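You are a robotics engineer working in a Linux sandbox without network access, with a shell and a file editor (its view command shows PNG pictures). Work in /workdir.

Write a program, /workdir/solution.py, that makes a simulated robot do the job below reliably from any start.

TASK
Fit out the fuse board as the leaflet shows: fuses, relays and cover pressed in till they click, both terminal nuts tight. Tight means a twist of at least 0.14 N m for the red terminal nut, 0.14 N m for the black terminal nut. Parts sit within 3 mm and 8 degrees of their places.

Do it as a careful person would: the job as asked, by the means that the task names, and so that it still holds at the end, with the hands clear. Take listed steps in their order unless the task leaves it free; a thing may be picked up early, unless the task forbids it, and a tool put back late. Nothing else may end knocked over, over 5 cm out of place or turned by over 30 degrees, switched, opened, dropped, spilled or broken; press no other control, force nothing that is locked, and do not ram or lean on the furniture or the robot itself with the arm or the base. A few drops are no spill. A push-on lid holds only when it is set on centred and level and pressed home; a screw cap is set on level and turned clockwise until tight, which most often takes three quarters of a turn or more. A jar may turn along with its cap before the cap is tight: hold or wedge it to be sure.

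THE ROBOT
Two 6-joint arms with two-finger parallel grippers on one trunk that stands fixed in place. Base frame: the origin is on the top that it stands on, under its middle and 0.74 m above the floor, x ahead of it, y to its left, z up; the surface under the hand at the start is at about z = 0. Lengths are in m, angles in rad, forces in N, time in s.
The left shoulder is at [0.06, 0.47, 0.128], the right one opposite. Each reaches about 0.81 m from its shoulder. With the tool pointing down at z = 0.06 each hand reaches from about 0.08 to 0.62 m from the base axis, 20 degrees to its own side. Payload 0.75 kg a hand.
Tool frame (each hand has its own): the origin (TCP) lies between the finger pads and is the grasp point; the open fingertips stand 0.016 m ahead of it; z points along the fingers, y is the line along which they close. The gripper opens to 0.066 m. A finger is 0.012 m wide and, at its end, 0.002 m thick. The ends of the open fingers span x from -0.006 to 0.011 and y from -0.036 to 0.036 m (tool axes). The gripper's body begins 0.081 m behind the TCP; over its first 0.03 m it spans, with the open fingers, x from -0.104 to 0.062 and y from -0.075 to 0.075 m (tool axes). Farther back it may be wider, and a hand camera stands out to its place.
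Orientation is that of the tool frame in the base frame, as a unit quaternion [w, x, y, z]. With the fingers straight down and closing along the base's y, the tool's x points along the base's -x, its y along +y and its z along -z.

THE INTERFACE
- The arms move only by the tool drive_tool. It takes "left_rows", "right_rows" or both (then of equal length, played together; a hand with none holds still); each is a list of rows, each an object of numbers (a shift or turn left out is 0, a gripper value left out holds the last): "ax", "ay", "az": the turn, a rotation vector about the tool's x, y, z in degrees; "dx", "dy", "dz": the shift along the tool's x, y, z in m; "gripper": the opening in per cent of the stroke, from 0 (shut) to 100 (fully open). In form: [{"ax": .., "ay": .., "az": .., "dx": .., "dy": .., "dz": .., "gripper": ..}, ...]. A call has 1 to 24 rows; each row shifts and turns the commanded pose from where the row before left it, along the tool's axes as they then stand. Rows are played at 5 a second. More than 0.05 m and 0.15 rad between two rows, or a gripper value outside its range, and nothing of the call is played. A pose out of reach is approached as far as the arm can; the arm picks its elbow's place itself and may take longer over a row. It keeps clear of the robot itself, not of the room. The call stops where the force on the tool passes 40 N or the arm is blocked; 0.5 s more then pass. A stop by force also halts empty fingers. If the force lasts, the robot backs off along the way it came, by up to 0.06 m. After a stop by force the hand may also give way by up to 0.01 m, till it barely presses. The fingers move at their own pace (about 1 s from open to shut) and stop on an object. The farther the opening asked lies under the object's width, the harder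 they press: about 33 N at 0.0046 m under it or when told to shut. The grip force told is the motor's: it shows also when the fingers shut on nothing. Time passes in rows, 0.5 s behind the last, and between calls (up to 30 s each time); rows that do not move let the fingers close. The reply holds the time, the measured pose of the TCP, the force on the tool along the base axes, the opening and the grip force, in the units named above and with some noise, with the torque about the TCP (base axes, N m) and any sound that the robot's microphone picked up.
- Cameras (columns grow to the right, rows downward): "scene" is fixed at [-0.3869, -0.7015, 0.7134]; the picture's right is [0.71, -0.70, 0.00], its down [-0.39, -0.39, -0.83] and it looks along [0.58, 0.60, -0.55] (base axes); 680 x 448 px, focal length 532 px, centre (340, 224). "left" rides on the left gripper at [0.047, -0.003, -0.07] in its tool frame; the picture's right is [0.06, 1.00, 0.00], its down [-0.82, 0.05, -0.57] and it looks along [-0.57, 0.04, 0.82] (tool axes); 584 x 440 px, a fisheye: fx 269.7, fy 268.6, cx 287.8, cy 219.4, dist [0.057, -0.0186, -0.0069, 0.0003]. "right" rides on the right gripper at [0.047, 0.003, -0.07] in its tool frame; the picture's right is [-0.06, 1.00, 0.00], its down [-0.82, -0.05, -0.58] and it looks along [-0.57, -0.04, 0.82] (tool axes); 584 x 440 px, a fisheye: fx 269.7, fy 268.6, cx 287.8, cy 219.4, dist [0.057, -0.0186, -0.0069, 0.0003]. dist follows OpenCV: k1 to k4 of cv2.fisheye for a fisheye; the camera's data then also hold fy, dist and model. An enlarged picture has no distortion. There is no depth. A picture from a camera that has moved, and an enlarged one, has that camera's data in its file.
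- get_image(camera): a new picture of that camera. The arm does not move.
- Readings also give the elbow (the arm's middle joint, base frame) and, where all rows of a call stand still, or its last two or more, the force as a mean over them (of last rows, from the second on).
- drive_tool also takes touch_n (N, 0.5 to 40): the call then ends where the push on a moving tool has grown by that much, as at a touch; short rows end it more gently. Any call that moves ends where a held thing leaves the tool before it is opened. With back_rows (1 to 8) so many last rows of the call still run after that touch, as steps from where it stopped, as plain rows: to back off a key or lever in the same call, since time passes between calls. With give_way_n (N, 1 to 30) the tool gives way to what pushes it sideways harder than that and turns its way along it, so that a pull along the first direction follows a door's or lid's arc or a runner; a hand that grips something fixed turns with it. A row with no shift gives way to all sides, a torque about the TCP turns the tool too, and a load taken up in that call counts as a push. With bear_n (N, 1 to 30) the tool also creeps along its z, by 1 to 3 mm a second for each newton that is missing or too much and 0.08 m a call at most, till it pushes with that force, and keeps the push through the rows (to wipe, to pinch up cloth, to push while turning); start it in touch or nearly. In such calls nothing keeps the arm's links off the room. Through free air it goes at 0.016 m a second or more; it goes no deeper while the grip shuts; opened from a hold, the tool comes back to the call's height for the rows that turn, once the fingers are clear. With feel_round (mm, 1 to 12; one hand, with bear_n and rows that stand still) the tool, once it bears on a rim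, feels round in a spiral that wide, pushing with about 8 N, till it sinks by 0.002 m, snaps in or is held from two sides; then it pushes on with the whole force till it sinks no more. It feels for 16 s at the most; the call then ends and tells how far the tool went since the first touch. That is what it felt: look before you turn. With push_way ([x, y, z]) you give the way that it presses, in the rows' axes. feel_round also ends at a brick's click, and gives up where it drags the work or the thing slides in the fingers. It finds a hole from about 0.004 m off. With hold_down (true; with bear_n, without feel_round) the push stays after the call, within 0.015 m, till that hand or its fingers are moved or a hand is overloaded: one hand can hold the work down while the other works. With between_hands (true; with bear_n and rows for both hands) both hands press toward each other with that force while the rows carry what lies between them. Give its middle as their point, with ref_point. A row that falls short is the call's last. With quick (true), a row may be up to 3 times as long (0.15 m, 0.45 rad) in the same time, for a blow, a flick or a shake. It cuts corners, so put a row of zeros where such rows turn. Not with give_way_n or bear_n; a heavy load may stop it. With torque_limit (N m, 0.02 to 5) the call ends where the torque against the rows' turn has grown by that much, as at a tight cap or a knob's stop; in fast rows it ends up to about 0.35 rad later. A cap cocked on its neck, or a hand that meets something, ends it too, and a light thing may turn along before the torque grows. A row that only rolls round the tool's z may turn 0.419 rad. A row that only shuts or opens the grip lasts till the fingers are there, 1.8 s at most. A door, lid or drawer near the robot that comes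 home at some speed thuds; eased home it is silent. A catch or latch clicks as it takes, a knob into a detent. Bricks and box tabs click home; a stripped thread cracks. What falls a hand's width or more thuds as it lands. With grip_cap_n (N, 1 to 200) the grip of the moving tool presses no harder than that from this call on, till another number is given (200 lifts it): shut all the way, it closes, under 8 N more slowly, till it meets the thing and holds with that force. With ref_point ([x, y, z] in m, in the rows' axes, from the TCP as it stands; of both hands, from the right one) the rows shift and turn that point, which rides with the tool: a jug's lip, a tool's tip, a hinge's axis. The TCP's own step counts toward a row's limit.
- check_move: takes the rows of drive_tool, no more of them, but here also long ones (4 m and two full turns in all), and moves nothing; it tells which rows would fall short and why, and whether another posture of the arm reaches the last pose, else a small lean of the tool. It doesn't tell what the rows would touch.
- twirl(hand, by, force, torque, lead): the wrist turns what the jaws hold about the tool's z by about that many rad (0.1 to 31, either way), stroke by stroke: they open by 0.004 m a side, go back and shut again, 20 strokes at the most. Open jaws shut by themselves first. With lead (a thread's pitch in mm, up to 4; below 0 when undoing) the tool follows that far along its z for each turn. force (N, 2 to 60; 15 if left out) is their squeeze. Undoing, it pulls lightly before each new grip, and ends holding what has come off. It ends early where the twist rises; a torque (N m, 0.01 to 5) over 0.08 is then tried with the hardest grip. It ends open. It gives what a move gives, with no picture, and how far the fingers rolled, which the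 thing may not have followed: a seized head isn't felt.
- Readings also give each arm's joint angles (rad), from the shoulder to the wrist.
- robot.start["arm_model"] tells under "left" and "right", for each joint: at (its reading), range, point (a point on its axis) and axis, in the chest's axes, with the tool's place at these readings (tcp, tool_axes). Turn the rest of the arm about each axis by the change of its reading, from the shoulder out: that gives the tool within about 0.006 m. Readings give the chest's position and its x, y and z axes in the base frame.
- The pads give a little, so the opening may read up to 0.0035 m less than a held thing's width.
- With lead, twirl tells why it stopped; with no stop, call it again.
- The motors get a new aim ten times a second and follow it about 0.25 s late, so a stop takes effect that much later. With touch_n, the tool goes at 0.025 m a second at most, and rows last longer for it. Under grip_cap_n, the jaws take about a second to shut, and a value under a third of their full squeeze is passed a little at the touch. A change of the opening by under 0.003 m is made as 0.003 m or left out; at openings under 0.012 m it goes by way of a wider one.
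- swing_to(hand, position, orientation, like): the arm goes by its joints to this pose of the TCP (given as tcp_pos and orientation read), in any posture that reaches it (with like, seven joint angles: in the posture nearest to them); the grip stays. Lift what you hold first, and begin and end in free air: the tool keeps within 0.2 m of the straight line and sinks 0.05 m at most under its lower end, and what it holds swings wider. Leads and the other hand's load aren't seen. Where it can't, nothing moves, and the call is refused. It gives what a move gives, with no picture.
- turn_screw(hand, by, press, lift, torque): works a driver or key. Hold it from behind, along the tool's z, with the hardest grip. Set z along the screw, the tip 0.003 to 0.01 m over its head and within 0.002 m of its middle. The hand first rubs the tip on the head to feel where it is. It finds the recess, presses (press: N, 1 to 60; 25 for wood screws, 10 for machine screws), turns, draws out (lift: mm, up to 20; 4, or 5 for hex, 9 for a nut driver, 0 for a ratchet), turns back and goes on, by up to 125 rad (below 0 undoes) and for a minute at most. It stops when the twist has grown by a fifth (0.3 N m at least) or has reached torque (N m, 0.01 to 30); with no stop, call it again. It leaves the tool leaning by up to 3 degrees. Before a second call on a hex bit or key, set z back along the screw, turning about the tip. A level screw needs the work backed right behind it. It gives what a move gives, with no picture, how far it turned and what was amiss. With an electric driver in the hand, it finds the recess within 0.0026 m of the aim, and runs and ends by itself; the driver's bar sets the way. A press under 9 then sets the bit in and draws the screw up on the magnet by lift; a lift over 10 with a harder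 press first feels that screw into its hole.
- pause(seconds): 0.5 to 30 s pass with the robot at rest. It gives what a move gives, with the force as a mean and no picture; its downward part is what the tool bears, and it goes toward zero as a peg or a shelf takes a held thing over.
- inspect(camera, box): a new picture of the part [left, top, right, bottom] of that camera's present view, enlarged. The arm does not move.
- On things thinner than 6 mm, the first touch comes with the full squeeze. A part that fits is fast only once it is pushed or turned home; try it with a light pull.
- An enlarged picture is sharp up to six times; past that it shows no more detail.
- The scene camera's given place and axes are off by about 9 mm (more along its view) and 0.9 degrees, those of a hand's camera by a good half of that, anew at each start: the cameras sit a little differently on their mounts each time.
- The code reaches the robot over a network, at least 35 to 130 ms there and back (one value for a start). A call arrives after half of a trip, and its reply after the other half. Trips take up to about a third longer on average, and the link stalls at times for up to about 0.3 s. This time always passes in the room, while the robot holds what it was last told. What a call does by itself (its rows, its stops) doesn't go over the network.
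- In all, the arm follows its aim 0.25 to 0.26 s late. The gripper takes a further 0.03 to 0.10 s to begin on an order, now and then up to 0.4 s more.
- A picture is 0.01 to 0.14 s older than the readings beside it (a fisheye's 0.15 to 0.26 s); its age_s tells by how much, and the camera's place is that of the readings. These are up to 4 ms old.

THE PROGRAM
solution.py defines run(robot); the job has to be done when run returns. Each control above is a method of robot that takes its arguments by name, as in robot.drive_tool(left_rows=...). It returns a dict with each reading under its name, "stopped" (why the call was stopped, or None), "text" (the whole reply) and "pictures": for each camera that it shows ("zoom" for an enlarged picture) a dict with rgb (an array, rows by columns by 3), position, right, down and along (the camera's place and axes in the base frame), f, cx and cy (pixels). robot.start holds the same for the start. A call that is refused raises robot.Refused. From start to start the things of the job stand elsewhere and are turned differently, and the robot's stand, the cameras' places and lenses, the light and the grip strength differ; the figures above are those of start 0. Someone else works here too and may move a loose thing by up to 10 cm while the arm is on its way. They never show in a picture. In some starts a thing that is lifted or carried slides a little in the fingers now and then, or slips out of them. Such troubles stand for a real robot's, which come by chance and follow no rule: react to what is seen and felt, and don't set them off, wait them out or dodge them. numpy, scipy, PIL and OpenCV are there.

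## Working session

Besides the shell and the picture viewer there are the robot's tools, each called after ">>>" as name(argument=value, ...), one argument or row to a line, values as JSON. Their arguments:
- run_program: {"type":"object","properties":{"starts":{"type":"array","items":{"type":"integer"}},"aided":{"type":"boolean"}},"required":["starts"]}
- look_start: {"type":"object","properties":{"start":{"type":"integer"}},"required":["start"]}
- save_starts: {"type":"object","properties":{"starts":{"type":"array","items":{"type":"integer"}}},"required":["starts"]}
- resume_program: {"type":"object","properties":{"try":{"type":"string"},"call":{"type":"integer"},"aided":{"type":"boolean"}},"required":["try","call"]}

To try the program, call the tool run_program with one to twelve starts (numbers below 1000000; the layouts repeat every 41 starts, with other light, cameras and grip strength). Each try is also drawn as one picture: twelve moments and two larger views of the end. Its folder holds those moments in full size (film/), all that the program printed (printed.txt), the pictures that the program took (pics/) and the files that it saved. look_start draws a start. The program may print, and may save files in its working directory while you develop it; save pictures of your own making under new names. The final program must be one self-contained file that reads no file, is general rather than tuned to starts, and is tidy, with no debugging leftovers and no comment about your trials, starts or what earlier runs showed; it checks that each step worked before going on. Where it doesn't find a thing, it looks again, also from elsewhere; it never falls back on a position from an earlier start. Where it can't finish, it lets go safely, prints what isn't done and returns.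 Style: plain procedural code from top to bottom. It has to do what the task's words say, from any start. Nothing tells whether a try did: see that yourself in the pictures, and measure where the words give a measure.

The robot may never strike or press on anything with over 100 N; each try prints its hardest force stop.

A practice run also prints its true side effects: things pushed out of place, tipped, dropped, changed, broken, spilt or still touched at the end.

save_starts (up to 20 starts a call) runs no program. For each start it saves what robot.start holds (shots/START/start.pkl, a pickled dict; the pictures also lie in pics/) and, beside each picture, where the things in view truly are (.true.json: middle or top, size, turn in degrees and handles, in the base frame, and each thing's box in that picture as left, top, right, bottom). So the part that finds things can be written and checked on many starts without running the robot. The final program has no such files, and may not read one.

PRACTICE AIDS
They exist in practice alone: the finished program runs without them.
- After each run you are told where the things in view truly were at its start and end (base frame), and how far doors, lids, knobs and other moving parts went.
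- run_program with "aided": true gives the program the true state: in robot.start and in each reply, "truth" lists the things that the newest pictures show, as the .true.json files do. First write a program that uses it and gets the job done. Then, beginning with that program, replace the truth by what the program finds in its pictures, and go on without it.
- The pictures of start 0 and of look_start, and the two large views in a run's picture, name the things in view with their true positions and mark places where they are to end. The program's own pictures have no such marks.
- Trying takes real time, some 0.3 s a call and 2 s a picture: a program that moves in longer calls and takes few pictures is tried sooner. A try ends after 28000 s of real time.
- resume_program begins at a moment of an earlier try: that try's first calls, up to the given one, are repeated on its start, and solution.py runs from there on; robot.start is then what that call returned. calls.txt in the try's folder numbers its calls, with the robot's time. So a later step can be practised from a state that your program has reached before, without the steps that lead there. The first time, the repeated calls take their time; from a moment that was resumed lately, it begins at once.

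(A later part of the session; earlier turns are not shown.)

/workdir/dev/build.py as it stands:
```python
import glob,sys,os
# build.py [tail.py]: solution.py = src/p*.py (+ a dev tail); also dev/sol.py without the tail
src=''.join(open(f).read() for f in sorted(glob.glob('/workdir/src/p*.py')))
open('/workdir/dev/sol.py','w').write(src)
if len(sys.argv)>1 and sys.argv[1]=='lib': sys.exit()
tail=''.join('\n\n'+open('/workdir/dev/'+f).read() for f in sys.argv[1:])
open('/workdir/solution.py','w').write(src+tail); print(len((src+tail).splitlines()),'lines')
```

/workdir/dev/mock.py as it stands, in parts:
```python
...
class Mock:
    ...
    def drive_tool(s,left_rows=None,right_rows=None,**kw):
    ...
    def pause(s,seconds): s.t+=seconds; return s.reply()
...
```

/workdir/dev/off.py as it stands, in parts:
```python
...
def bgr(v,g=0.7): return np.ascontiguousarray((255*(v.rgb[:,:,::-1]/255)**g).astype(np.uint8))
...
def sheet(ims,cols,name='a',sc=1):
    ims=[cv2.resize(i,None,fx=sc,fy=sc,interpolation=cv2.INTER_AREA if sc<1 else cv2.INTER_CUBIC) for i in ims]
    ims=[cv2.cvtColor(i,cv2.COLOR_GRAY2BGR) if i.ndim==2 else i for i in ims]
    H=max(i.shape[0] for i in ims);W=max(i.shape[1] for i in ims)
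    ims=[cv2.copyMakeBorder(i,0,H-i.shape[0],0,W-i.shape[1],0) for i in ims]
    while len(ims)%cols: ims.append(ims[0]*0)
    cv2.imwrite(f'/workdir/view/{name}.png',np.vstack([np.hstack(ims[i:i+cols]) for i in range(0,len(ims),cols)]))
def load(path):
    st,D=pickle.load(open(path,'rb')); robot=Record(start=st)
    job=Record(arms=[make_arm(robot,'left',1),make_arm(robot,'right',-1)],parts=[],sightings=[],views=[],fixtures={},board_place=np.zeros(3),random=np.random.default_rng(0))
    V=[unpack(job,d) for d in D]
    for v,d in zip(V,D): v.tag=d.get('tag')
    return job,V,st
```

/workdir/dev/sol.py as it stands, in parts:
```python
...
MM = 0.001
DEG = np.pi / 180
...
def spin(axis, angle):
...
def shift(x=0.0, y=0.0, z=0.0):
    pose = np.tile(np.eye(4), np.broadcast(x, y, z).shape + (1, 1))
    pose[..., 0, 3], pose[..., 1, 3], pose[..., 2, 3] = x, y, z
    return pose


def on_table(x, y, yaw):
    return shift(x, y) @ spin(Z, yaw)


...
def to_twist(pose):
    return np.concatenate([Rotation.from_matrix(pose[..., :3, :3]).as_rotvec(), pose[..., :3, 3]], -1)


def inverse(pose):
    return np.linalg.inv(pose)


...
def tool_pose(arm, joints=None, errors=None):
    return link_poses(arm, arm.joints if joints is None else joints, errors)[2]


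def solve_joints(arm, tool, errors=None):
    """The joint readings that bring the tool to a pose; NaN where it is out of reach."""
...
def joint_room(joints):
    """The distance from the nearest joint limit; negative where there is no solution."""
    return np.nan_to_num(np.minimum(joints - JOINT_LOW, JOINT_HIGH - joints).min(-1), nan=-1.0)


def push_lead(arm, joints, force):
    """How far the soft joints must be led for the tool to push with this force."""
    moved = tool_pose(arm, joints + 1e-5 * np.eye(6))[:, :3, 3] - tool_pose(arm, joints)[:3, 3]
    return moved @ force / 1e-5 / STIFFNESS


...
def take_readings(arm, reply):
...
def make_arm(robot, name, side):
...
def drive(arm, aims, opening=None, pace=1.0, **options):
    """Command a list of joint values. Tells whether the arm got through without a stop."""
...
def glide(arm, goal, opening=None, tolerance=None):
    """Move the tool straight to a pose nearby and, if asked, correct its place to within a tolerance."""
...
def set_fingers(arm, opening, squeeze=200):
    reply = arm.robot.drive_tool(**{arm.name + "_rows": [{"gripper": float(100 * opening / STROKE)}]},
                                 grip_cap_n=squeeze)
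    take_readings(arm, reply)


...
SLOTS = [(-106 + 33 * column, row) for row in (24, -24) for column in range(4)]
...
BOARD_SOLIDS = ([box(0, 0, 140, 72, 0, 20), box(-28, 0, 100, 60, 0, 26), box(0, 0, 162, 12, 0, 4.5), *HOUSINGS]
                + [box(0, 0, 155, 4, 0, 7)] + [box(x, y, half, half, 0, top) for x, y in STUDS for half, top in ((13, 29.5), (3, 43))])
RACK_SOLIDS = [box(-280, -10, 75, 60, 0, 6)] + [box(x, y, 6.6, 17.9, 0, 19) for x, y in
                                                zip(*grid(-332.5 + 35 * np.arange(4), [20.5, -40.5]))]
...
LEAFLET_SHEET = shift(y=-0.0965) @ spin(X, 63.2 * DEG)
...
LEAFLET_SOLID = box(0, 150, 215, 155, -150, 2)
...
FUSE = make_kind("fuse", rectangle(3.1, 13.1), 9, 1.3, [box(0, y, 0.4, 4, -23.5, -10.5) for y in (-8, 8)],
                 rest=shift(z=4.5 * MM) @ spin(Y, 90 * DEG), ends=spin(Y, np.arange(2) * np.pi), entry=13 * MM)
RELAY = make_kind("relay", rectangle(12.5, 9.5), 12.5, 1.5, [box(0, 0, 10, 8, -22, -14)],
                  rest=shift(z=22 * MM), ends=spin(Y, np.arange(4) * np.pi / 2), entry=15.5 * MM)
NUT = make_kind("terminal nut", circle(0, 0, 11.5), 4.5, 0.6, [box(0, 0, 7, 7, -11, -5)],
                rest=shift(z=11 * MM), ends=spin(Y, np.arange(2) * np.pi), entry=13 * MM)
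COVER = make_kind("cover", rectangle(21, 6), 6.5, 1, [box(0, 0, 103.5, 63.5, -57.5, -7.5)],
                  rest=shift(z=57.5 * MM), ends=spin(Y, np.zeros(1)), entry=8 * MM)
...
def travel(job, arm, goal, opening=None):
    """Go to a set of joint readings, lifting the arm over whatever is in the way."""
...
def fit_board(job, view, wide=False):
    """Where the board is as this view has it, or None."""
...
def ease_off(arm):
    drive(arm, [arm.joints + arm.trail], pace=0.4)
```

View /workdir/view/a.png

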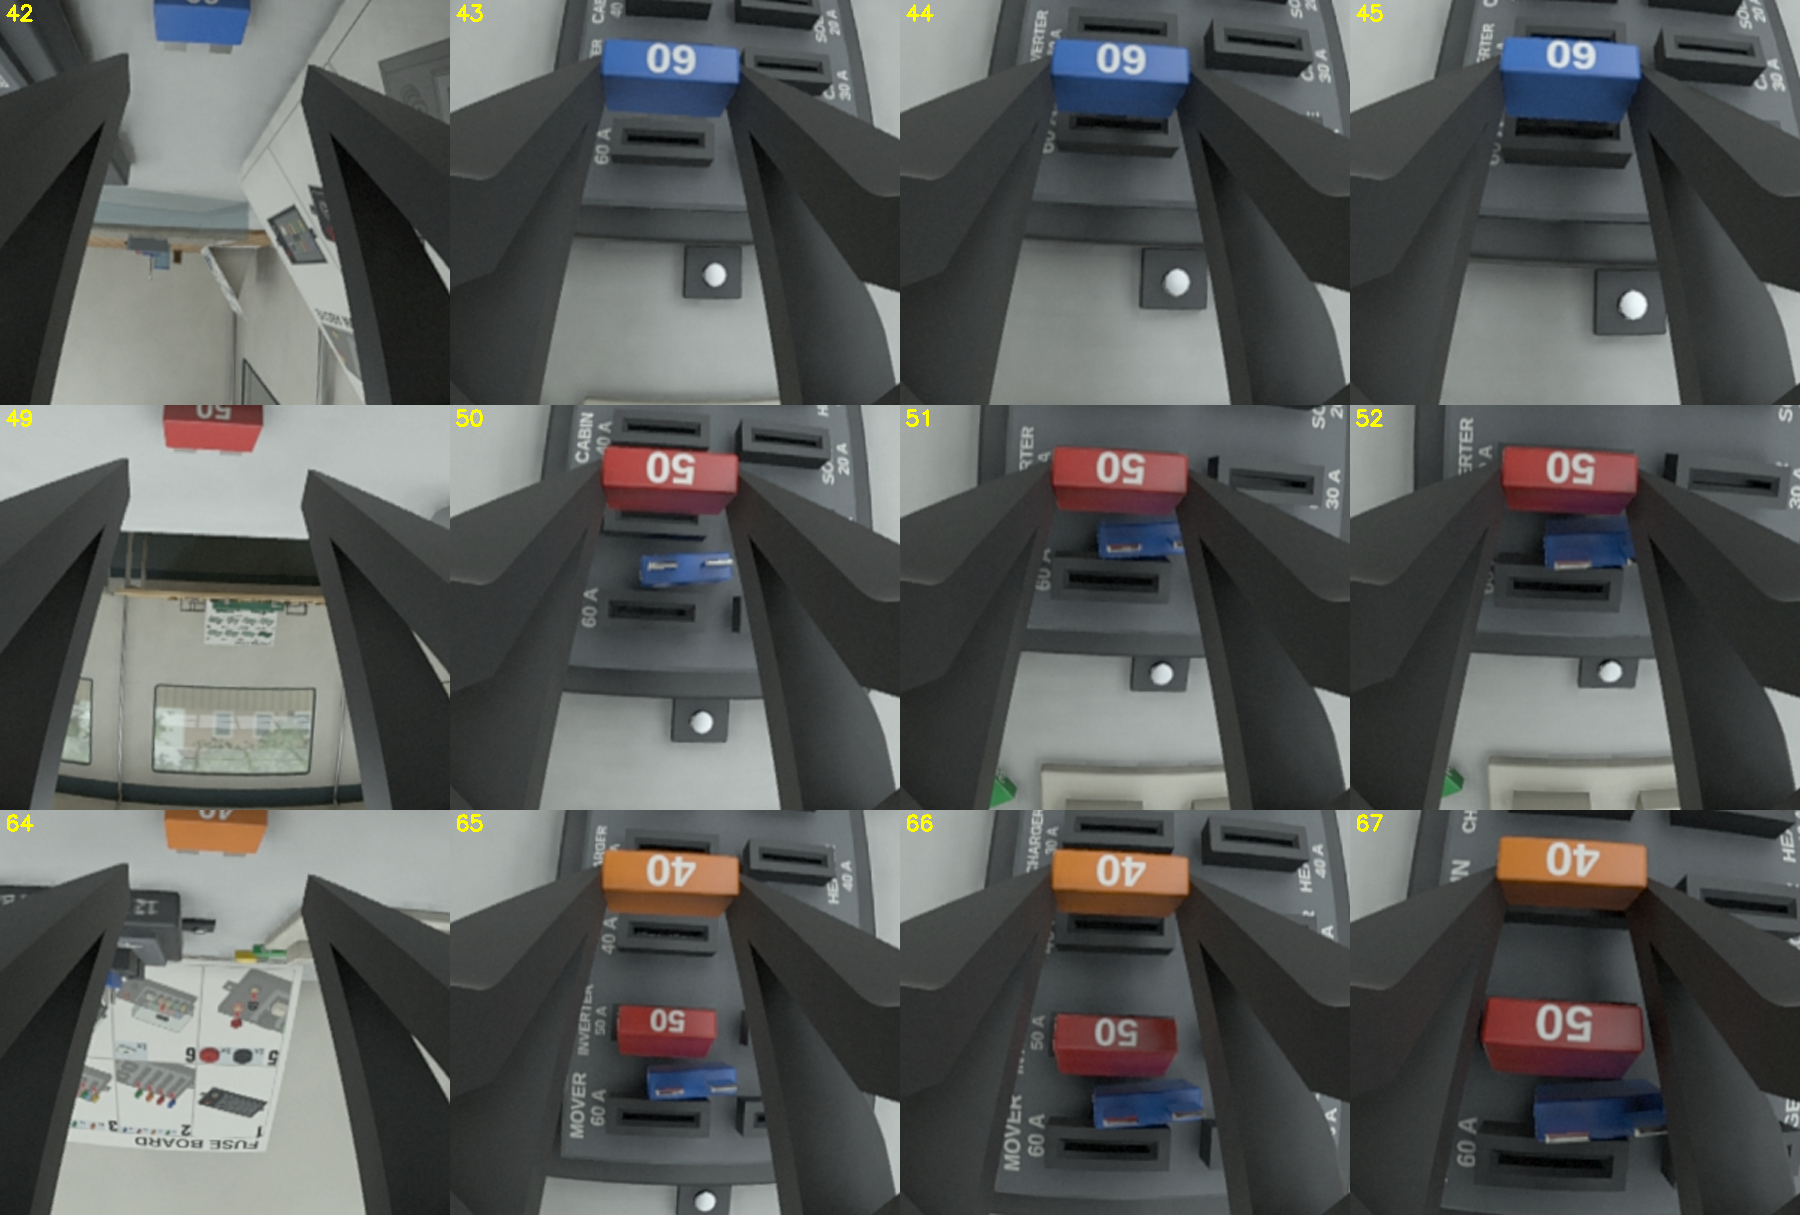

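```bash
cd /workdir; sed -n 280,303p runs/017_start2/calls.txt | tr '\n' ';'; cat > solution.py <<'E'
import numpy as np
from scipy.spatial.transform import Rotation
def run(robot):
    r=robot.start; print(r.keys()); print(r['text'])
    w,x,y,z=r['right_orientation']; R=Rotation.from_quat([x,y,z,w]).as_matrix(); d=R.T@[0,0,-1]
    def go(mm,n=2,**k):
        r=robot.drive_tool(right_rows=[dict(zip(('dx','dy','dz'),map(float,d*mm/1000/n)))]*n,**k)
        extra={k:v for k,v in r.items() if not k.startswith(('left','right','chest','t','pictures'))}
        print(mm,r['right_tcp_pos'],r['right_wrist_force'],extra,'|',r['text'][:r['text'].find('t:')][:200],'|',r['text'][-100:].replace('\n',' '))
        return r
    for i in range(9): r=go(5)
    print(r['text'])
    for i in range(12): go(-5)
    robot.inspect(camera='right',box=[200,120,400,270])
E
```

```text
280 801.4 s drive_tool;281 802.5 s drive_tool;282 803.5 s drive_tool;283 805.3 s drive_tool;284 810.8 s drive_tool;285 813.2 s drive_tool;286 813.2 s get_image;287 814.9 s drive_tool;288 814.9 s get_image;289 816.4 s drive_tool;290 817.6 s drive_tool;291 818.8 s drive_tool;292 820.0 s drive_tool;293 821.1 s drive_tool;294 822.5 s drive_tool;295 823.5 s drive_tool;296 824.5 s drive_tool;297 825.4 s drive_tool;298 826.4 s drive_tool;299 826.5 s get_image;300 827.6 s drive_tool;301 828.6 s drive_tool;302 830.5 s drive_tool;303 830.6 s get_image;
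```

>>> resume_program(
  try="017_start2",
  call=289,
)

```text
start 2: the program ran to its end; ended at 837 s after 22 calls; force stops 4, the hardest at 44 N; side effects: fb fuse5 is still touched; picture: runs/018_start2/film.png
truly, at the start (base frame, m): blue fuse middle [0.428, 0.028, 0.005], turned -107.0 degrees; red fuse middle [0.081, 0.185, 0.005], turned -2.0 degrees; orange fuse middle [0.176, 0.08, 0.005], turned 170.0 degrees; green fuse middle [0.394, 0.171, 0.005], turned 35.0 degrees; yellow fuse middle [0.24, 0.312, 0.007], turned -69.0 degrees; green fuse middle [0.125, -0.007, 0.005], turned -37.0 degrees; yellow fuse middle [0.435, 0.158, 0.005], turned 99.0 degrees; orange fuse middle [0.493, 0.338, 0.005], turned 21.0 degrees; black relay middle [0.18, 0.254, 0.018], turned 135.0 degrees; cream relay middle [0.332, 0.374, 0.018], turned 4.0 degrees; red terminal nut middle [0.154, -0.154, 0.008], turned 97.0 degrees; black terminal nut middle [0.212, -0.12, 0.008], turned 136.0 degrees; fuse cover middle [0.385, -0.37, 0.033], turned -24.0 degrees; leaflet middle [0.567, 0.01, 0.133], turned -91.0 degrees
truly, at the end (base frame, m): blue fuse middle [0.324, 0.042, 0.043], turned 94.0 degrees; red fuse middle [0.334, 0.032, 0.043], turned -90.0 degrees; orange fuse middle [0.334, -0.01, 0.043], turned -89.0 degrees; green fuse middle [0.394, 0.171, 0.005], turned 35.0 degrees; yellow fuse middle [0.24, 0.312, 0.007], turned -69.0 degrees; green fuse middle [0.33, -0.045, 0.086], turned 90.0 degrees; yellow fuse middle [0.435, 0.158, 0.005], turned 99.0 degrees; orange fuse middle [0.493, 0.338, 0.005], turned 21.0 degrees; black relay middle [0.18, 0.254, 0.018], turned 135.0 degrees; cream relay middle [0.332, 0.374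, 0.018], turned 4.0 degrees; red terminal nut middle [0.154, -0.154, 0.008], turned 97.0 degrees; black terminal nut middle [0.212, -0.12, 0.008], turned 136.0 degrees; fuse cover middle [0.385, -0.37, 0.033], turned -24.0 degrees; leaflet middle [0.567, 0.01, 0.133], turned -91.0 degrees
 13.5] {'stopped': None, 'stops so far': '4, the hardest at 44 N'} |  | 1.0, 0.0, 0.0002], [0.0, 1.0, -0.0001], [-0.0002, 0.0001, 1.0]] stops so far: 4, the hardest at 44 N
-5 [0.3409, -0.0577, 0.0632] [-0.9, -1.6, 1.3] {'stopped': None, 'stops so far': '4, the hardest at 44 N'} |  | chest axes: [[1.0, 0.0, 0.0], [0.0, 1.0, 0.0], [0.0, 0.0, 1.0]] stops so far: 4, the hardest at 44 N
-5 [0.341, -0.0576, 0.0634] [2.7, 3.3, -4.7] {'stopped': None, 'stops so far': '4, the hardest at 44 N'} |  | chest axes: [[1.0, 0.0, 0.0], [0.0, 1.0, 0.0], [0.0, 0.0, 1.0]] stops so far: 4, the hardest at 44 N
-5 [0.3409, -0.058, 0.064] [5.9, 8.4, -9.2] {'stopped': None, 'stops so far': '4, the hardest at 44 N'} |  | chest axes: [[1.0, 0.0, 0.0], [0.0, 1.0, 0.0], [0.0, 0.0, 1.0]] stops so far: 4, the hardest at 44 N
-5 [0.3403, -0.0584, 0.0673] [6.1, 8.4, -10.6] {'stopped': None, 'stops so far': '4, the hardest at 44 N'} |  | chest axes: [[1.0, 0.0, 0.0], [0.0, 1.0, 0.0], [0.0, 0.0, 1.0]] stops so far: 4, the hardest at 44 N
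-5 [0.3396, -0.059, 0.075] [2.6, 1.5, -5.6] {'stopped': None, 'stops so far': '4, the hardest at 44 N'} |  | chest axes: [[1.0, 0.0, 0.0], [0.0, 1.0, 0.0], [0.0, 0.0, 1.0]] stops so far: 4, the hardest at 44 N
-5 [0.339, -0.0592, 0.0796] [2.2, 2.7, -4.4] {'stopped': None, 'stops so far': '4, the hardest at 44 N'} |  | chest axes: [[1.0, 0.0, 0.0], [0.0, 1.0, 0.0], [0.0, 0.0, 1.0]] stops so far: 4, the hardest at 44 N
-5 [0.338, -0.0598, 0.0837] [1.7, 2.0, -4.8] {'stopped': None, 'stops so far': '4, the hardest at 44 N'} |  | chest axes: [[1.0, 0.0, 0.0], [0.0, 1.0, 0.0], [0.0, 0.0, 1.0]] stops so far: 4, the hardest at 44 N
-5 [0.3375, -0.0601, 0.0884] [2.3, 1.8, -5.8] {'stopped': None, 'stops so far': '4, the hardest at 44 N'} |  | chest axes: [[1.0, 0.0, 0.0], [0.0, 1.0, 0.0], [0.0, 0.0, 1.0]] stops so far: 4, the hardest at 44 N
-5 [0.3364, -0.0608, 0.0928] [0.6, 0.5, -5.7] {'stopped': None, 'stops so far': '4, the hardest at 44 N'} |  | chest axes: [[1.0, 0.0, 0.0], [0.0, 1.0, 0.0], [0.0, 0.0, 1.0]] stops so far: 4, the hardest at 44 N
-5 [0.3365, -0.0607, 0.097] [0.7, 0.2, -5.0] {'stopped': None, 'stops so far': '4, the hardest at 44 N'} |  | chest axes: [[1.0, 0.0, 0.0], [0.0, 1.0, 0.0], [0.0, 0.0, 1.0]] stops so far: 4, the hardest at 44 N
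-5 [0.3361, -0.0609, 0.1026] [0.1, -0.1, -5.5] {'stopped': None, 'stops so far': '4, the hardest at 44 N'} |  | chest axes: [[1.0, 0.0, 0.0], [0.0, 1.0, 0.0], [0.0, 0.0, 1.0]] stops so far: 4, the hardest at 44 N
```

```bash
cd /workdir; cut -c1-200 runs/018_start2/printed.txt | head -60
```

```text
dict_keys(['stopped', 'text', 't', 'left_tcp_pos', 'left_orientation', 'left_wrist_force', 'left_wrist_torque', 'left_grip_width', 'left_gripper_force', 'left_joint angles', 'left_elbow', 'right_tcp_p
t: 816.4
left_tcp_pos: [0.2665, 0.4455, 0.3884]
left_orientation: [0.316, 0.055, 0.947, -0.031]
left_wrist_force: [-1.2, 1.3, 0.0]
left_wrist_torque: [-0.03, 0.0, -0.04]
left_grip_width: 0.066
left_gripper_force: 0.1
left_joint angles: [0.066, -0.764, 0.0, 1.765, 0.054, 1.497, -0.037]
left_elbow: [-0.104, 0.4811, 0.3859]
right_tcp_pos: [0.3405, -0.0623, 0.0717]
right_orientation: [-0.336, 0.608, 0.621, 0.362]
right_wrist_force: [0.3, 1.1, -0.9]
right_wrist_torque: [0.16, 0.02, 0.02]
right_grip_width: 0.0277
right_gripper_force: 29.4
right_joint angles: [0.709, 0.339, 0.0, 2.042, 1.672, 0.696, 0.874]
right_elbow: [0.179, -0.3689, 0.391]
right joints allow a turn about the tool's z of: [2.094, -3.84]
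chest position: [0.0001, 0.0001, 0.128]
chest axes: [[1.0, 0.0, 0.0], [0.0, 1.0, 0.0], [0.0, 0.0, 1.0]]
stops so far: 3, the hardest at 44 N
5 [0.3405, -0.0621, 0.0714] [-3.3, -2.7, 3.6] {'stopped': None, 'stops so far': '3, the hardest at 44 N'} |  | chest axes: [[1.0, 0.0, 0.0], [0.0, 1.0, 0.0], [0.0, 0.0, 1.0]] stops so far: 3, the hard
5 [0.3407, -0.0607, 0.0711] [-3.8, -6.7, 10.4] {'stopped': None, 'stops so far': '3, the hardest at 44 N'} |  | xes: [[1.0, 0.0, 0.0001], [0.0, 1.0, 0.0], [-0.0001, 0.0, 1.0]] stops so far: 3, the har
5 [0.3407, -0.0601, 0.0663] [-2.8, -5.1, 8.3] {'stopped': None, 'stops so far': '3, the hardest at 44 N'} |  | xes: [[1.0, 0.0, 0.0001], [0.0, 1.0, 0.0], [-0.0001, 0.0, 1.0]] stops so far: 3, the hard
5 [0.3408, -0.0594, 0.0645] [-6.3, -8.8, 12.5] {'stopped': None, 'stops so far': '3, the hardest at 44 N'} |  | xes: [[1.0, 0.0, 0.0001], [0.0, 1.0, 0.0], [-0.0001, 0.0, 1.0]] stops so far: 3, the har
5 [0.3409, -0.0582, 0.0635] [-6.0, -10.1, 15.4] {'stopped': None, 'stops so far': '3, the hardest at 44 N'} |  | xes: [[1.0, 0.0, 0.0002], [0.0, 1.0, 0.0], [-0.0002, 0.0, 1.0]] stops so far: 3, the ha
5 [0.3409, -0.0575, 0.063] [-9.0, -16.4, 21.1] {'stopped': None, 'stops so far': '3, the hardest at 44 N'} |  | xes: [[1.0, 0.0, 0.0002], [0.0, 1.0, 0.0], [-0.0002, 0.0, 1.0]] stops so far: 3, the har
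5 [0.3409, -0.0576, 0.0632] [-1.1, 0.7, -0.7] {'stopped': 'stopped in row 2 (right hand): the force on the tool passed its limit at 42 N (the readings are from after the stop); the commanded pose is n
5 [0.3409, -0.0576, 0.0631] [-3.0, -5.9, 8.8] {'stopped': None, 'stops so far': '4, the hardest at 44 N'} |  | xes: [[1.0, 0.0, 0.0001], [0.0, 1.0, 0.0], [-0.0001, 0.0, 1.0]] stops so far: 4, the hard
5 [0.3409, -0.0576, 0.0631] [-9.6, -13.2, 22.6] {'stopped': None, 'stops so far': '4, the hardest at 44 N'} |  | 1.0, 0.0, 0.0002], [0.0, 1.0, -0.0002], [-0.0002, 0.0002, 1.0]] stops so far: 4, the ha
t: 825.6
left_tcp_pos: [0.2665, 0.4454, 0.3884]
left_orientation: [0.316, 0.055, 0.947, -0.031]
left_wrist_force: [0.9, 0.4, 0.1]
left_wrist_torque: [-0.07, -0.06, -0.04]
left_grip_width: 0.066
left_gripper_force: 0.0
left_joint angles: [0.066, -0.764, 0.0, 1.765, 0.054, 1.497, -0.037]
left_elbow: [-0.104, 0.4811, 0.3859]
right_tcp_pos: [0.3409, -0.0576, 0.0631]
right_orientation: [-0.344, 0.597, 0.619, 0.377]
right_wrist_force: [-9.6, -13.2, 22.6]
right_wrist_torque: [-3.83, 0.06, -0.36]
right_grip_width: 0.0279
right_gripper_force: 29.4
right_joint angles: [0.71, 0.38, 0.0, 2.044, 1.768, 0.724, 0.759]
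right_elbow: [0.1861, -0.3611, 0.3851]
right joints allow a turn about the tool's z of: [2.269, -3.665]
chest position: [0.0001, 0.0001, 0.128]
chest axes: [[1.0, 0.0, 0.0002], [0.0, 1.0, -0.0002], [-0.0002, 0.0002, 1.0]]
stops so far: 4, the hardest at 44 N
-5 [0.3409, -0.0577, 0.0631] [-4.7, -7.1, 13.5] {'stopped': None, 'stops so far': '4, the hardest at 44 N'} |  | 1.0, 0.0, 0.0002], [0.0, 1.0, -0.0001], [-0.0002, 0.0001, 1.0]] stops so far: 4, the ha
-5 [0.3409, -0.0577, 0.0632] [-0.9, -1.6, 1.3] {'stopped': None, 'stops so far': '4, the hardest at 44 N'} |  | chest axes: [[1.0, 0.0, 0.0], [0.0, 1.0, 0.0], [0.0, 0.0, 1.0]] stops so far: 4, the har
-5 [0.341, -0.0576, 0.0634] [2.7, 3.3, -4.7] {'stopped': None, 'stops so far': '4, the hardest at 44 N'} |  | chest axes: [[1.0, 0.0, 0.0], [0.0, 1.0, 0.0], [0.0, 0.0, 1.0]] stops so far: 4, the harde
-5 [0.3409, -0.058, 0.064] [5.9, 8.4, -9.2] {'stopped': None, 'stops so far': '4, the hardest at 44 N'} |  | chest axes: [[1.0, 0.0, 0.0], [0.0, 1.0, 0.0], [0.0, 0.0, 1.0]] stops so far: 4, the hardes
-5 [0.3403, -0.0584, 0.0673] [6.1, 8.4, -10.6] {'stopped': None, 'stops so far': '4, the hardest at 44 N'} |  | chest axes: [[1.0, 0.0, 0.0], [0.0, 1.0, 0.0], [0.0, 0.0, 1.0]] stops so far: 4, the har
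-5 [0.3396, -0.059, 0.075] [2.6, 1.5, -5.6] {'stopped': None, 'stops so far': '4, the hardest at 44 N'} |  | chest axes: [[1.0, 0.0, 0.0], [0.0, 1.0, 0.0], [0.0, 0.0, 1.0]] stops so far: 4, the hardes
-5 [0.339, -0.0592, 0.0796] [2.2, 2.7, -4.4] {'stopped': None, 'stops so far': '4, the hardest at 44 N'} |  | chest axes: [[1.0, 0.0, 0.0], [0.0, 1.0, 0.0], [0.0, 0.0, 1.0]] stops so far: 4, the harde
-5 [0.338, -0.0598, 0.0837] [1.7, 2.0, -4.8] {'stopped': None, 'stops so far': '4, the hardest at 44 N'} |  | chest axes: [[1.0, 0.0, 0.0], [0.0, 1.0, 0.0], [0.0, 0.0, 1.0]] stops so far: 4, the harde
```

```bash
cd /workdir; cat > dev/rec.py <<'E'
import pickle as _pk, time as _tm, os as _os, sys as _sys
np.set_printoptions(precision=2,suppress=True,linewidth=200)
_KINDS=dict(F=FUSE,R=RELAY,N=NUT,C=COVER); _V=[]
class Rec:
    """dev: logs every call and reply"""
    def __init__(s,robot,n=0): s._r=robot; s.start=robot.start; s.Refused=robot.Refused; s.t=0; s.n=n; s.f=open('log.txt','w'); s.zooms=[]
    def __getattr__(s,n):
        f=getattr(s._r,n)
        def g(**kw):
            s.n+=1; r=f(**kw); s.t=r.get('t',s.t)
            h='right' if 'right_rows' in kw or 'right' in (kw.get('hand'),kw.get('camera')) else 'left'
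            fr=_sys._getframe(1); who=[]
            while fr and len(who)<6: who.append(fr.f_code.co_name); fr=fr.f_back
            odd=[l for l in r['text'].split('\n') if not l.startswith(('t:','left','right','chest','stops so'))] if n!='get_image' else ''
            print(s.n,s.t,n,h,'<'.join(w for w in who if w not in('drive','follow','<module>')),{k:(len(v) if 'rows' in k else v) for k,v in kw.items()},*[r.get(h+k,'') for k in('_tcp_pos','_wrist_force','_wrist_torque','_grip_width')],odd,file=s.f,flush=True)
            return r
        return g
def pack(v): return dict(arm=v.arm.name,joints=v.joints,width=v.width,lens=v.lens,rgb=v.rgb.astype(np.uint8))
_look=look
def look(arm):
    v=_look(arm); _V.append(dict(pack(v),n=arm.robot.n,tag=_sys._getframe(1).f_code.co_name,errors=arm.errors.copy(),held=arm.held and (arm.held.colour,arm.held.kind.name),in_hand=arm.in_hand)); return v
def tw(p): return to_twist(p)*np.repeat([57.3,1000],3)
def dump_views(robot): _pk.dump((dict(robot.start),_V),open('views.pkl','wb'))
class _P(_pk.Pickler):
    def persistent_id(s,o):
        if isinstance(o,Rec): return 'robot'
        if isinstance(o,Record):
            if hasattr(o,'rgb'): return 'view'
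            for k,v in _KINDS.items():
                if o is v: return k
def checkpoint(job,note=''):
    n=job.arms[0].robot.n; _P(open(f'ck{n}.pkl','wb')).dump(job); print('CK',n,note)
def restore(robot,run,n):
    robot=Rec(robot,n)
    class U(_pk.Unpickler):
        def persistent_load(s,k): return robot if k=='robot' else None if k=='view' else _KINDS[k]
    return robot,U(open(f'/workdir/runs/{run}/ck{n}.pkl','rb')).load()
E
cat > dev/x5.py <<'E'
def run(robot):
    robot=Rec(robot,303)
    st,D=_pk.load(open('/workdir/runs/017_start2/views.pkl','rb'))
    robot.start={**robot.start,**{k:v for k,v in st.items() if k not in robot.start},'pictures':st['pictures']}
    now=robot.pause(seconds=0.5); robot.start=st
    job=Record(arms=[make_arm(robot,'left',1),make_arm(robot,'right',-1)],sightings=[],random=np.random.default_rng(0),board_place=np.zeros(3),leaflet_found=True,parts=[])
    for a in job.arms:
        take_readings(a,now); a.aim=a.joints; a.errors=[d['errors'] for d in D if d['arm']==a.name][-1]
    job.board=on_table(0.31,-0.05,-1.57); job.fixtures={'board':(job.board,BOARD_SOLIDS+RACK_SOLIDS),'leaflet':(on_table(.567,.01,-91*DEG)@LEAFLET_SHEET,[LEAFLET_SOLID])}
    arm=job.arms[1]
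    try:
      for slot in (3,2):
        spot=shift(*np.r_[SLOTS[slot],60]*MM)
        c=[spin(Z,a*DEG)@spin(Y,np.pi)@shift(-.0045,0,-.0163) for a in (0,180)]
        g=max(c,key=lambda g:joint_room(solve_joints(arm,job.board@spot@g)))
        travel(job,arm,solve_joints(arm,job.board@spot@shift(z=.05)@g),0.012)
        fit=fit_board(job,look(arm),True); print(fit.share,fit.matched); job.board=fit.pose
        glide(arm,job.board@spot@shift(z=.008)@g); look(arm)
        fit=fit_board(job,look(arm)); job.board=fit.pose if fit else job.board
        glide(arm,job.board@spot@shift(z=.003)@g,tolerance=.0007)
        goal=solve_joints(arm,job.board@spot@g)
        for f in (3,6,9,12,15,18,21,24,27,30,33):
            ok=drive(arm,[goal+arm.trail+push_lead(arm,goal,np.array([0,0,-f]))]*2,pace=.25)
            print(f,tw(inverse(job.board@spot)@tool_pose(arm)@inverse(g)),arm.force,'click' in arm.heard)
            if not ok: break
        look(arm); ease_off(arm); glide(arm,job.board@spot@shift(z=.05)@g)
    finally: dump_views(robot)
E
python3 dev/build.py rec.py x5.py
```

```text
1465 lines
```

>>> resume_program(
  try="017_start2",
  call=303,
)

```text
start 2: the program ran to its end; ended at 884 s after 48 calls; force stops 0; side effects: none; picture: runs/019_start2/film.png
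truly, at the start (base frame, m): blue fuse middle [0.428, 0.028, 0.005], turned -107.0 degrees; red fuse middle [0.081, 0.185, 0.005], turned -2.0 degrees; orange fuse middle [0.176, 0.08, 0.005], turned 170.0 degrees; green fuse middle [0.394, 0.171, 0.005], turned 35.0 degrees; yellow fuse middle [0.24, 0.312, 0.007], turned -69.0 degrees; green fuse middle [0.125, -0.007, 0.005], turned -37.0 degrees; yellow fuse middle [0.435, 0.158, 0.005], turned 99.0 degrees; orange fuse middle [0.493, 0.338, 0.005], turned 21.0 degrees; black relay middle [0.18, 0.254, 0.018], turned 135.0 degrees; cream relay middle [0.332, 0.374, 0.018], turned 4.0 degrees; red terminal nut middle [0.154, -0.154, 0.008], turned 97.0 degrees; black terminal nut middle [0.212, -0.12, 0.008], turned 136.0 degrees; fuse cover middle [0.385, -0.37, 0.033], turned -24.0 degrees; leaflet middle [0.567, 0.01, 0.133], turned -91.0 degrees
truly, at the end (base frame, m): blue fuse middle [0.324, 0.042, 0.043], turned 94.0 degrees; red fuse middle [0.334, 0.032, 0.043], turned -90.0 degrees; orange fuse middle [0.334, -0.01, 0.043], turned -89.0 degrees; green fuse middle [0.394, 0.171, 0.005], turned 35.0 degrees; yellow fuse middle [0.24, 0.312, 0.007], turned -69.0 degrees; green fuse middle [0.334, -0.043, 0.043], turned 90.0 degrees; yellow fuse middle [0.435, 0.158, 0.005], turned 99.0 degrees; orange fuse middle [0.493, 0.338, 0.005], turned 21.0 degrees; black relay middle [0.18, 0.254, 0.018], turned 135.0 degrees; cream relay middle [0.332, 0.374, 0.018], turned 4.0 degrees; red terminal nut middle [0.154, -0.154, 0.008], turned 97.0 degrees; black terminal nut middle [0.212, -0.12, 0.008], turned 136.0 degrees; fuse cover middle [0.385, -0.37, 0.033], turned -24.0 degrees; leaflet middle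 [0.567, 0.01, 0.133], turned -91.0 degrees
0.6595744680851063 248
3 [-0.12 -0.1  -0.15 -0.53 -1.02 -0.13] [2.1 3.4 3.2] False
6 [-0.12 -0.1  -0.15 -0.83 -1.02 -0.43] [3.9 7.5 9. ] False
9 [-0.05  0.15 -0.14 -1.   -1.12 -0.56] [ 4.7  7.  12.4] False
12 [-0.05  0.15 -0.14 -1.1  -1.12 -0.56] [ 3.4  5.1 15.4] False
15 [-0.04 -0.01 -0.15 -0.75 -1.2  -0.63] [-1.6 -1.5 11.4] False
18 [ 0.04  0.07 -0.14 -0.78 -1.38 -0.54] [-0.6 -2.6 14.8] False
21 [ 0.04  0.07  0.02 -0.67 -1.37 -0.54] [-3.7 -1.9 17.8] False
24 [ 0.04  0.07  0.02 -0.67 -1.37 -0.63] [-2.2 -0.4 20. ] False
27 [ 0.04  0.07  0.02 -0.67 -1.47 -0.73] [ 0.1  1.3 23.6] False
30 [ 0.12 -0.01  0.02 -0.66 -1.44 -0.72] [-1.7 -2.7 24.6] False
33 [ 0.12 -0.01  0.02 -0.66 -1.44 -0.82] [ 2.1  3.7 29.5] False
0.7464788732394366 265
3 [-0.03  0.06 -0.17 -0.02 -0.06  2.56] [1.4 1.4 2.2] False
6 [-0.1  -0.18 -0.16  0.77 -0.28  0.7 ] [0.6 0.8 3.2] False
9 [-0.1  -0.18 -0.08  0.88 -0.38 -0.4 ] [-2.1 -3.   6.2] False
12 [-0.1  -0.18 -0.08  0.77 -0.38 -0.4 ] [-3.6 -4.4  7.1] False
15 [-0.1  -0.18 -0.08  0.57 -0.38 -0.5 ] [ 1.7  1.8 12.4] False
18 [-0.1  -0.18 -0.08  0.67 -0.38 -0.6 ] [-1.2 -0.7 12.9] False
21 [-0.1  -0.18 -0.08  0.67 -0.38 -0.7 ] [ 3.3  3.8 18.5] False
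24 [-0.1  -0.19  0.09  0.68 -0.37 -0.8 ] [ 2.3  4.5 20.4] False
27 [-0.11 -0.02 -0.07  0.64 -0.39 -0.92] [ 6.6 11.1 25.3] False
30 [-0.1  -0.18 -0.07  0.88 -0.28 -1.  ] [ 3.7  5.8 27.3] False
33 [-0.11 -0.02  0.09  0.74 -0.28 -1.12] [ 6.4  9.9 31.6] False
```

```bash
cd /workdir; cut -c1-260 runs/019_start2/log.txt | sed -n '1,14p'; grep -o "\[.*\] \['.*" runs/019_start2/log.txt | head; cd dev; python3 - <<'E'
from off import *
job,V,st=load('/workdir/runs/019_start2/views.pkl')
sheet([bgr(v)[60:330,120:460] for v in V],4,sc=1.3)
E
```

```text
304 831.7 pause left run<_run_code<_run_module_as_main {'seconds': 0.5} [0.2665, 0.4459, 0.3884] [-0.3, 0.9, -0.6] [-0.03, -0.02, -0.01] 0.066 []
305 837.1 drive_tool right travel<run<_run_code {'right_rows': 24} [0.316, -0.036, 0.1847] [-5.6, -8.1, -4.3] [0.15, -0.03, -0.07] 0.0119 []
306 839.3 drive_tool right travel<run<_run_code {'right_rows': 8} [0.3351, -0.038, 0.1293] [-3.6, -5.7, -2.0] [0.16, -0.07, -0.02] 0.0119 []
307 839.3 get_image right look<look<run<_run_code<_run_module_as_main {'camera': 'right'}     
308 841.8 drive_tool right glide<run<_run_code {'right_rows': 6} [0.3322, -0.0388, 0.0875] [-1.2, -1.5, -0.8] [0.03, -0.1, 0.01] 0.0119 []
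309 841.8 get_image right look<look<run<_run_code<_run_module_as_main {'camera': 'right'}     
310 841.8 get_image right look<look<run<_run_code<_run_module_as_main {'camera': 'right'}     
311 843.2 drive_tool right glide<run<_run_code {'right_rows': 3} [0.3305, -0.0394, 0.0804] [-3.9, -5.3, -1.4] [0.18, -0.07, 0.02] 0.0119 []
312 844.4 drive_tool right glide<run<_run_code {'right_rows': 3} [0.3295, -0.0382, 0.0818] [-4.9, -9.1, -1.6] [0.2, -0.09, 0.01] 0.0119 []
313 845.5 drive_tool right glide<run<_run_code {'right_rows': 3} [0.3302, -0.037, 0.0808] [-5.4, -7.5, -1.8] [0.19, -0.12, -0.01] 0.0119 []
314 846.7 drive_tool right glide<run<_run_code {'right_rows': 3} [0.3306, -0.0369, 0.0809] [3.5, 5.1, 2.0] [-0.2, 0.12, 0.01] 0.0119 []
315 847.7 drive_tool right run<_run_code<_run_module_as_main {'right_rows': 2} [0.3293, -0.0374, 0.0779] [2.1, 3.4, 3.2] [-0.21, 0.07, 0.03] 0.0119 []
316 848.7 drive_tool right run<_run_code<_run_module_as_main {'right_rows': 2} [0.3293, -0.0371, 0.0776] [3.9, 7.5, 9.0] [-0.15, 0.17, -0.01] 0.0119 []
317 849.6 drive_tool right run<_run_code<_run_module_as_main {'right_rows': 2} [0.3292, -0.037, 0.0775] [4.7, 7.0, 12.4] [-0.26, 0.1, -0.02] 0.0119 []
```

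View /workdir/view/a.png

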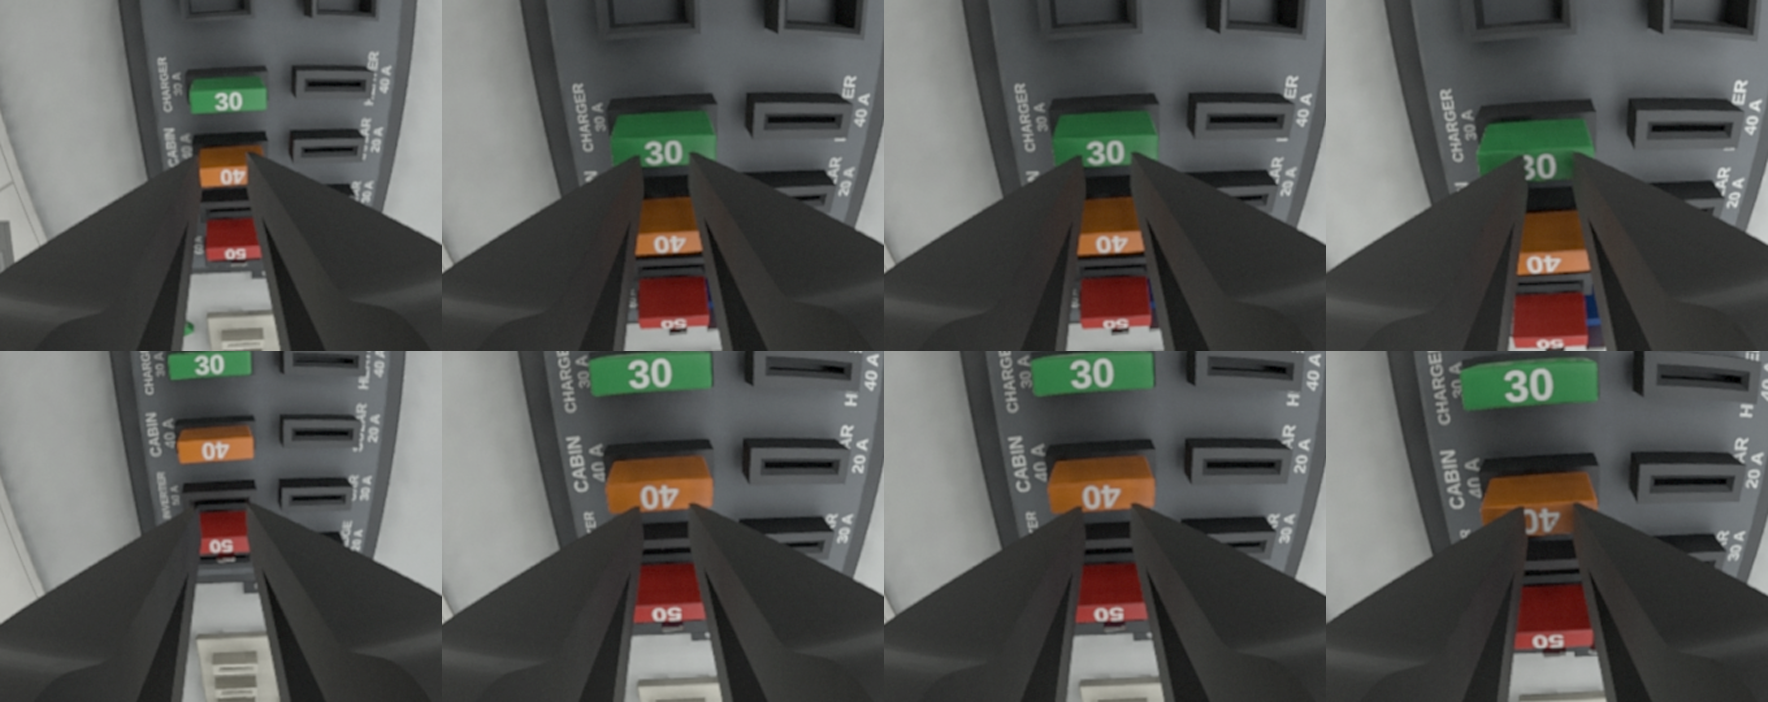

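```bash
cd /workdir; python3 - <<'E'
s=open('dev/x5.py').read()
a=s.index('      for slot in (3,2):'); b=s.index('    finally')
s=s[:a]+'''        spot=shift(*np.r_[SLOTS[3],60]*MM)
        c=[spin(Z,a*DEG)@spin(Y,np.pi)@shift(-.0045,0,-.0163) for a in (0,180)]
        g=max(c,key=lambda g:joint_room(solve_joints(arm,job.board@spot@g)))
        travel(job,arm,solve_joints(arm,job.board@spot@shift(z=.05)@g),0.039)
        fit=fit_board(job,look(arm),True); job.board=fit.pose
        glide(arm,job.board@spot@shift(z=.008)@g)
        fit=fit_board(job,look(arm)); job.board=fit.pose if fit else job.board
        G=job.board@spot@shift(z=-.014)@g
        glide(arm,G,tolerance=.0007); set_fingers(arm,0); look(arm)
        goal=arm.joints.copy(); T0=tool_pose(arm)
        def show(k): print(k,tw(inverse(T0)@tool_pose(arm))[3:]*[1,1,-1],arm.force,[l for l in arm.heard.split('\\n') if not l.startswith(('t:','left','right','chest','stops so'))])
        for h in list(range(2,30,2))+list(range(26,-30,-2)):
            ok=drive(arm,[solve_joints(arm,shift(z=h*MM)@T0)+arm.trail]*2,pace=.25); show(h)
            if h==28: look(arm); robot.inspect(camera='right',box=[220,120,380,240])
        ease_off(arm); set_fingers(arm,.039); glide(arm,job.board@spot@shift(z=.05)@g)
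'''+s[b:]
open('dev/x6.py','w').write(s)
E
python3 dev/build.py rec.py x6.py
```

```text
1465 lines
```

>>> resume_program(
  try="017_start2",
  call=303,
)

```text
start 2: the program ran to its end; ended at 891 s after 57 calls; force stops 0; side effects: none; picture: runs/020_start2/film.png
truly, at the start (base frame, m): blue fuse middle [0.428, 0.028, 0.005], turned -107.0 degrees; red fuse middle [0.081, 0.185, 0.005], turned -2.0 degrees; orange fuse middle [0.176, 0.08, 0.005], turned 170.0 degrees; green fuse middle [0.394, 0.171, 0.005], turned 35.0 degrees; yellow fuse middle [0.24, 0.312, 0.007], turned -69.0 degrees; green fuse middle [0.125, -0.007, 0.005], turned -37.0 degrees; yellow fuse middle [0.435, 0.158, 0.005], turned 99.0 degrees; orange fuse middle [0.493, 0.338, 0.005], turned 21.0 degrees; black relay middle [0.18, 0.254, 0.018], turned 135.0 degrees; cream relay middle [0.332, 0.374, 0.018], turned 4.0 degrees; red terminal nut middle [0.154, -0.154, 0.008], turned 97.0 degrees; black terminal nut middle [0.212, -0.12, 0.008], turned 136.0 degrees; fuse cover middle [0.385, -0.37, 0.033], turned -24.0 degrees; leaflet middle [0.567, 0.01, 0.133], turned -91.0 degrees
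truly, at the end (base frame, m): blue fuse middle [0.324, 0.042, 0.043], turned 94.0 degrees; red fuse middle [0.334, 0.032, 0.043], turned -90.0 degrees; orange fuse middle [0.334, -0.01, 0.043], turned -89.0 degrees; green fuse middle [0.394, 0.171, 0.005], turned 35.0 degrees; yellow fuse middle [0.24, 0.312, 0.007], turned -69.0 degrees; green fuse middle [0.335, -0.031, 0.05], turned 90.0 degrees; yellow fuse middle [0.435, 0.158, 0.005], turned 99.0 degrees; orange fuse middle [0.493, 0.338, 0.005], turned 21.0 degrees; black relay middle [0.18, 0.254, 0.018], turned 135.0 degrees; cream relay middle [0.332, 0.374, 0.018], turned 4.0 degrees; red terminal nut middle [0.154, -0.154, 0.008], turned 97.0 degrees; black terminal nut middle [0.212, -0.12, 0.008], turned 136.0 degrees; fuse cover middle [0.385, -0.37, 0.033], turned -24.0 degrees; leaflet middle [0.567, 0.01, 0.133], turned -91.0 degrees
2 [-0.  0.  0.] [-3.4 -6.  -4.2] []
4 [-0.  -0.   0.1] [-3.2 -5.5 -8. ] []
6 [-0.   -0.01  0.4 ] [ -4.5  -6.8 -11.7] []
8 [-0.01 -0.02  1.69] [ -3.7  -5.4 -10.6] []
10 [-0.01  0.07  2.19] [ -3.7  -5.6 -12.5] []
12 [0.08 0.05 3.5 ] [ -1.9  -4.8 -12.3] []
14 [-0.02  0.03  5.77] [-1.9 -2.6 -6.3] []
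16 [-0.03 -0.18  7.08] [-1.2 -1.4 -5.9] []
18 [ 0.06 -0.19  7.98] [ 1.6  3.  -6.7] []
20 [-0.14 -0.3   9.36] [ 1.9  3.1 -4.5] ['heard: pop']
22 [ 1.16  0.55 11.39] [ 2.5  2.5 -3.9] []
24 [ 1.25  0.84 13.18] [-1.1 -1.  -4.4] []
26 [ 0.53  0.43 14.77] [-0.2 -1.  -4.9] []
28 [ 0.32  0.12 16.97] [-0.8 -0.3 -3.6] []
26 [ 0.12  0.02 17.45] [ 3.7  5.5 -1.8] []
24 [-0.8  -0.36 17.35] [ 5.1  7.1 -0.5] []
22 [-1.61 -0.85 17.63] [6.3 8.5 1.2] []
20 [-1.6  -0.53 16.44] [6.1 9.3 1.3] []
18 [-1.49 -0.62 15.14] [6.  8.2 1.5] []
16 [-1.38 -0.61 13.65] [5.2 7.9 0.4] []
14 [-1.89 -0.79 13.05] [4.6 6.  1.4] []
12 [-2.08 -0.88 11.95] [3.9 6.2 2.1] []
10 [-2.18 -0.87 11.84] [3.8 6.3 6.3] []
8 [-2.08 -0.96 11.74] [4.2 5.4 8.4] []
6 [-1.98 -0.96 11.74] [ 2.8  3.7 10.6] []
4 [-1.88 -0.95 11.65] [ 2.7  2.4 12.6] []
2 [-1.78 -0.95 11.55] [ 2.3  2.9 12.9] []
0 [-1.67 -1.03 11.44] [ 1.   0.7 15.3] []
-2 [-1.88 -1.23 11.54] [-0.7 -0.1 16.7] []
-4 [-2.08 -1.32 11.44] [ 0.8 -1.5 16.9] []
-6 [-2.58 -1.3  11.03] [-0.6 -2.3 18.4] []
-8 [-2.78 -1.38 10.73] [-0.6 -2.1 19.6] []
-10 [-3.59 -1.46 10.62] [-1.5 -3.6 22. ] []
-12 [-4.3  -1.45 10.22] [-2.3 -1.3 20.7] []
-14 [-5.4  -1.13  9.81] [-2.2 -1.8 21.5] []
-16 [-6.7  -1.19  9.09] [-2.3 -1.2 22.8] []
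-18 [-7.51 -1.07  8.58] [ 0.3  0.  23.5] []
-20 [-8.31 -0.95  7.98] [-1.5 -0.7 23.6] []
-22 [-9.62 -0.83  7.07] [-2.9 -1.8 24.2] []
-24 [-10.49   0.6    2.88] [-1.5  2.9 23.7] []
-26 [-10.79   0.6    2.48] [-2.   0.6 24.2] []
-28 [-10.79   0.81   1.88] [-1.9  0.1 26.2] []
```

```bash
cd /workdir; ls runs/020_start2/pics | tail -8; grep -c . runs/020_start2/log.txt; python3 -c "
import cv2,glob
f=[p for p in glob.glob('runs/020_start2/pics/*zoom*.png')]; print(f); im=cv2.imread(f[0]); print(im.shape); cv2.imwrite('view/a.png',(255*(im/255)**.6).astype('uint8'))"
```

```text
356_right.json
356_right.png
360_right.json
360_right.png
375_right.json
375_right.png
376_zoom.json
376_zoom.png
57
['runs/020_start2/pics/376_zoom.png']
(584, 584, 3)
```

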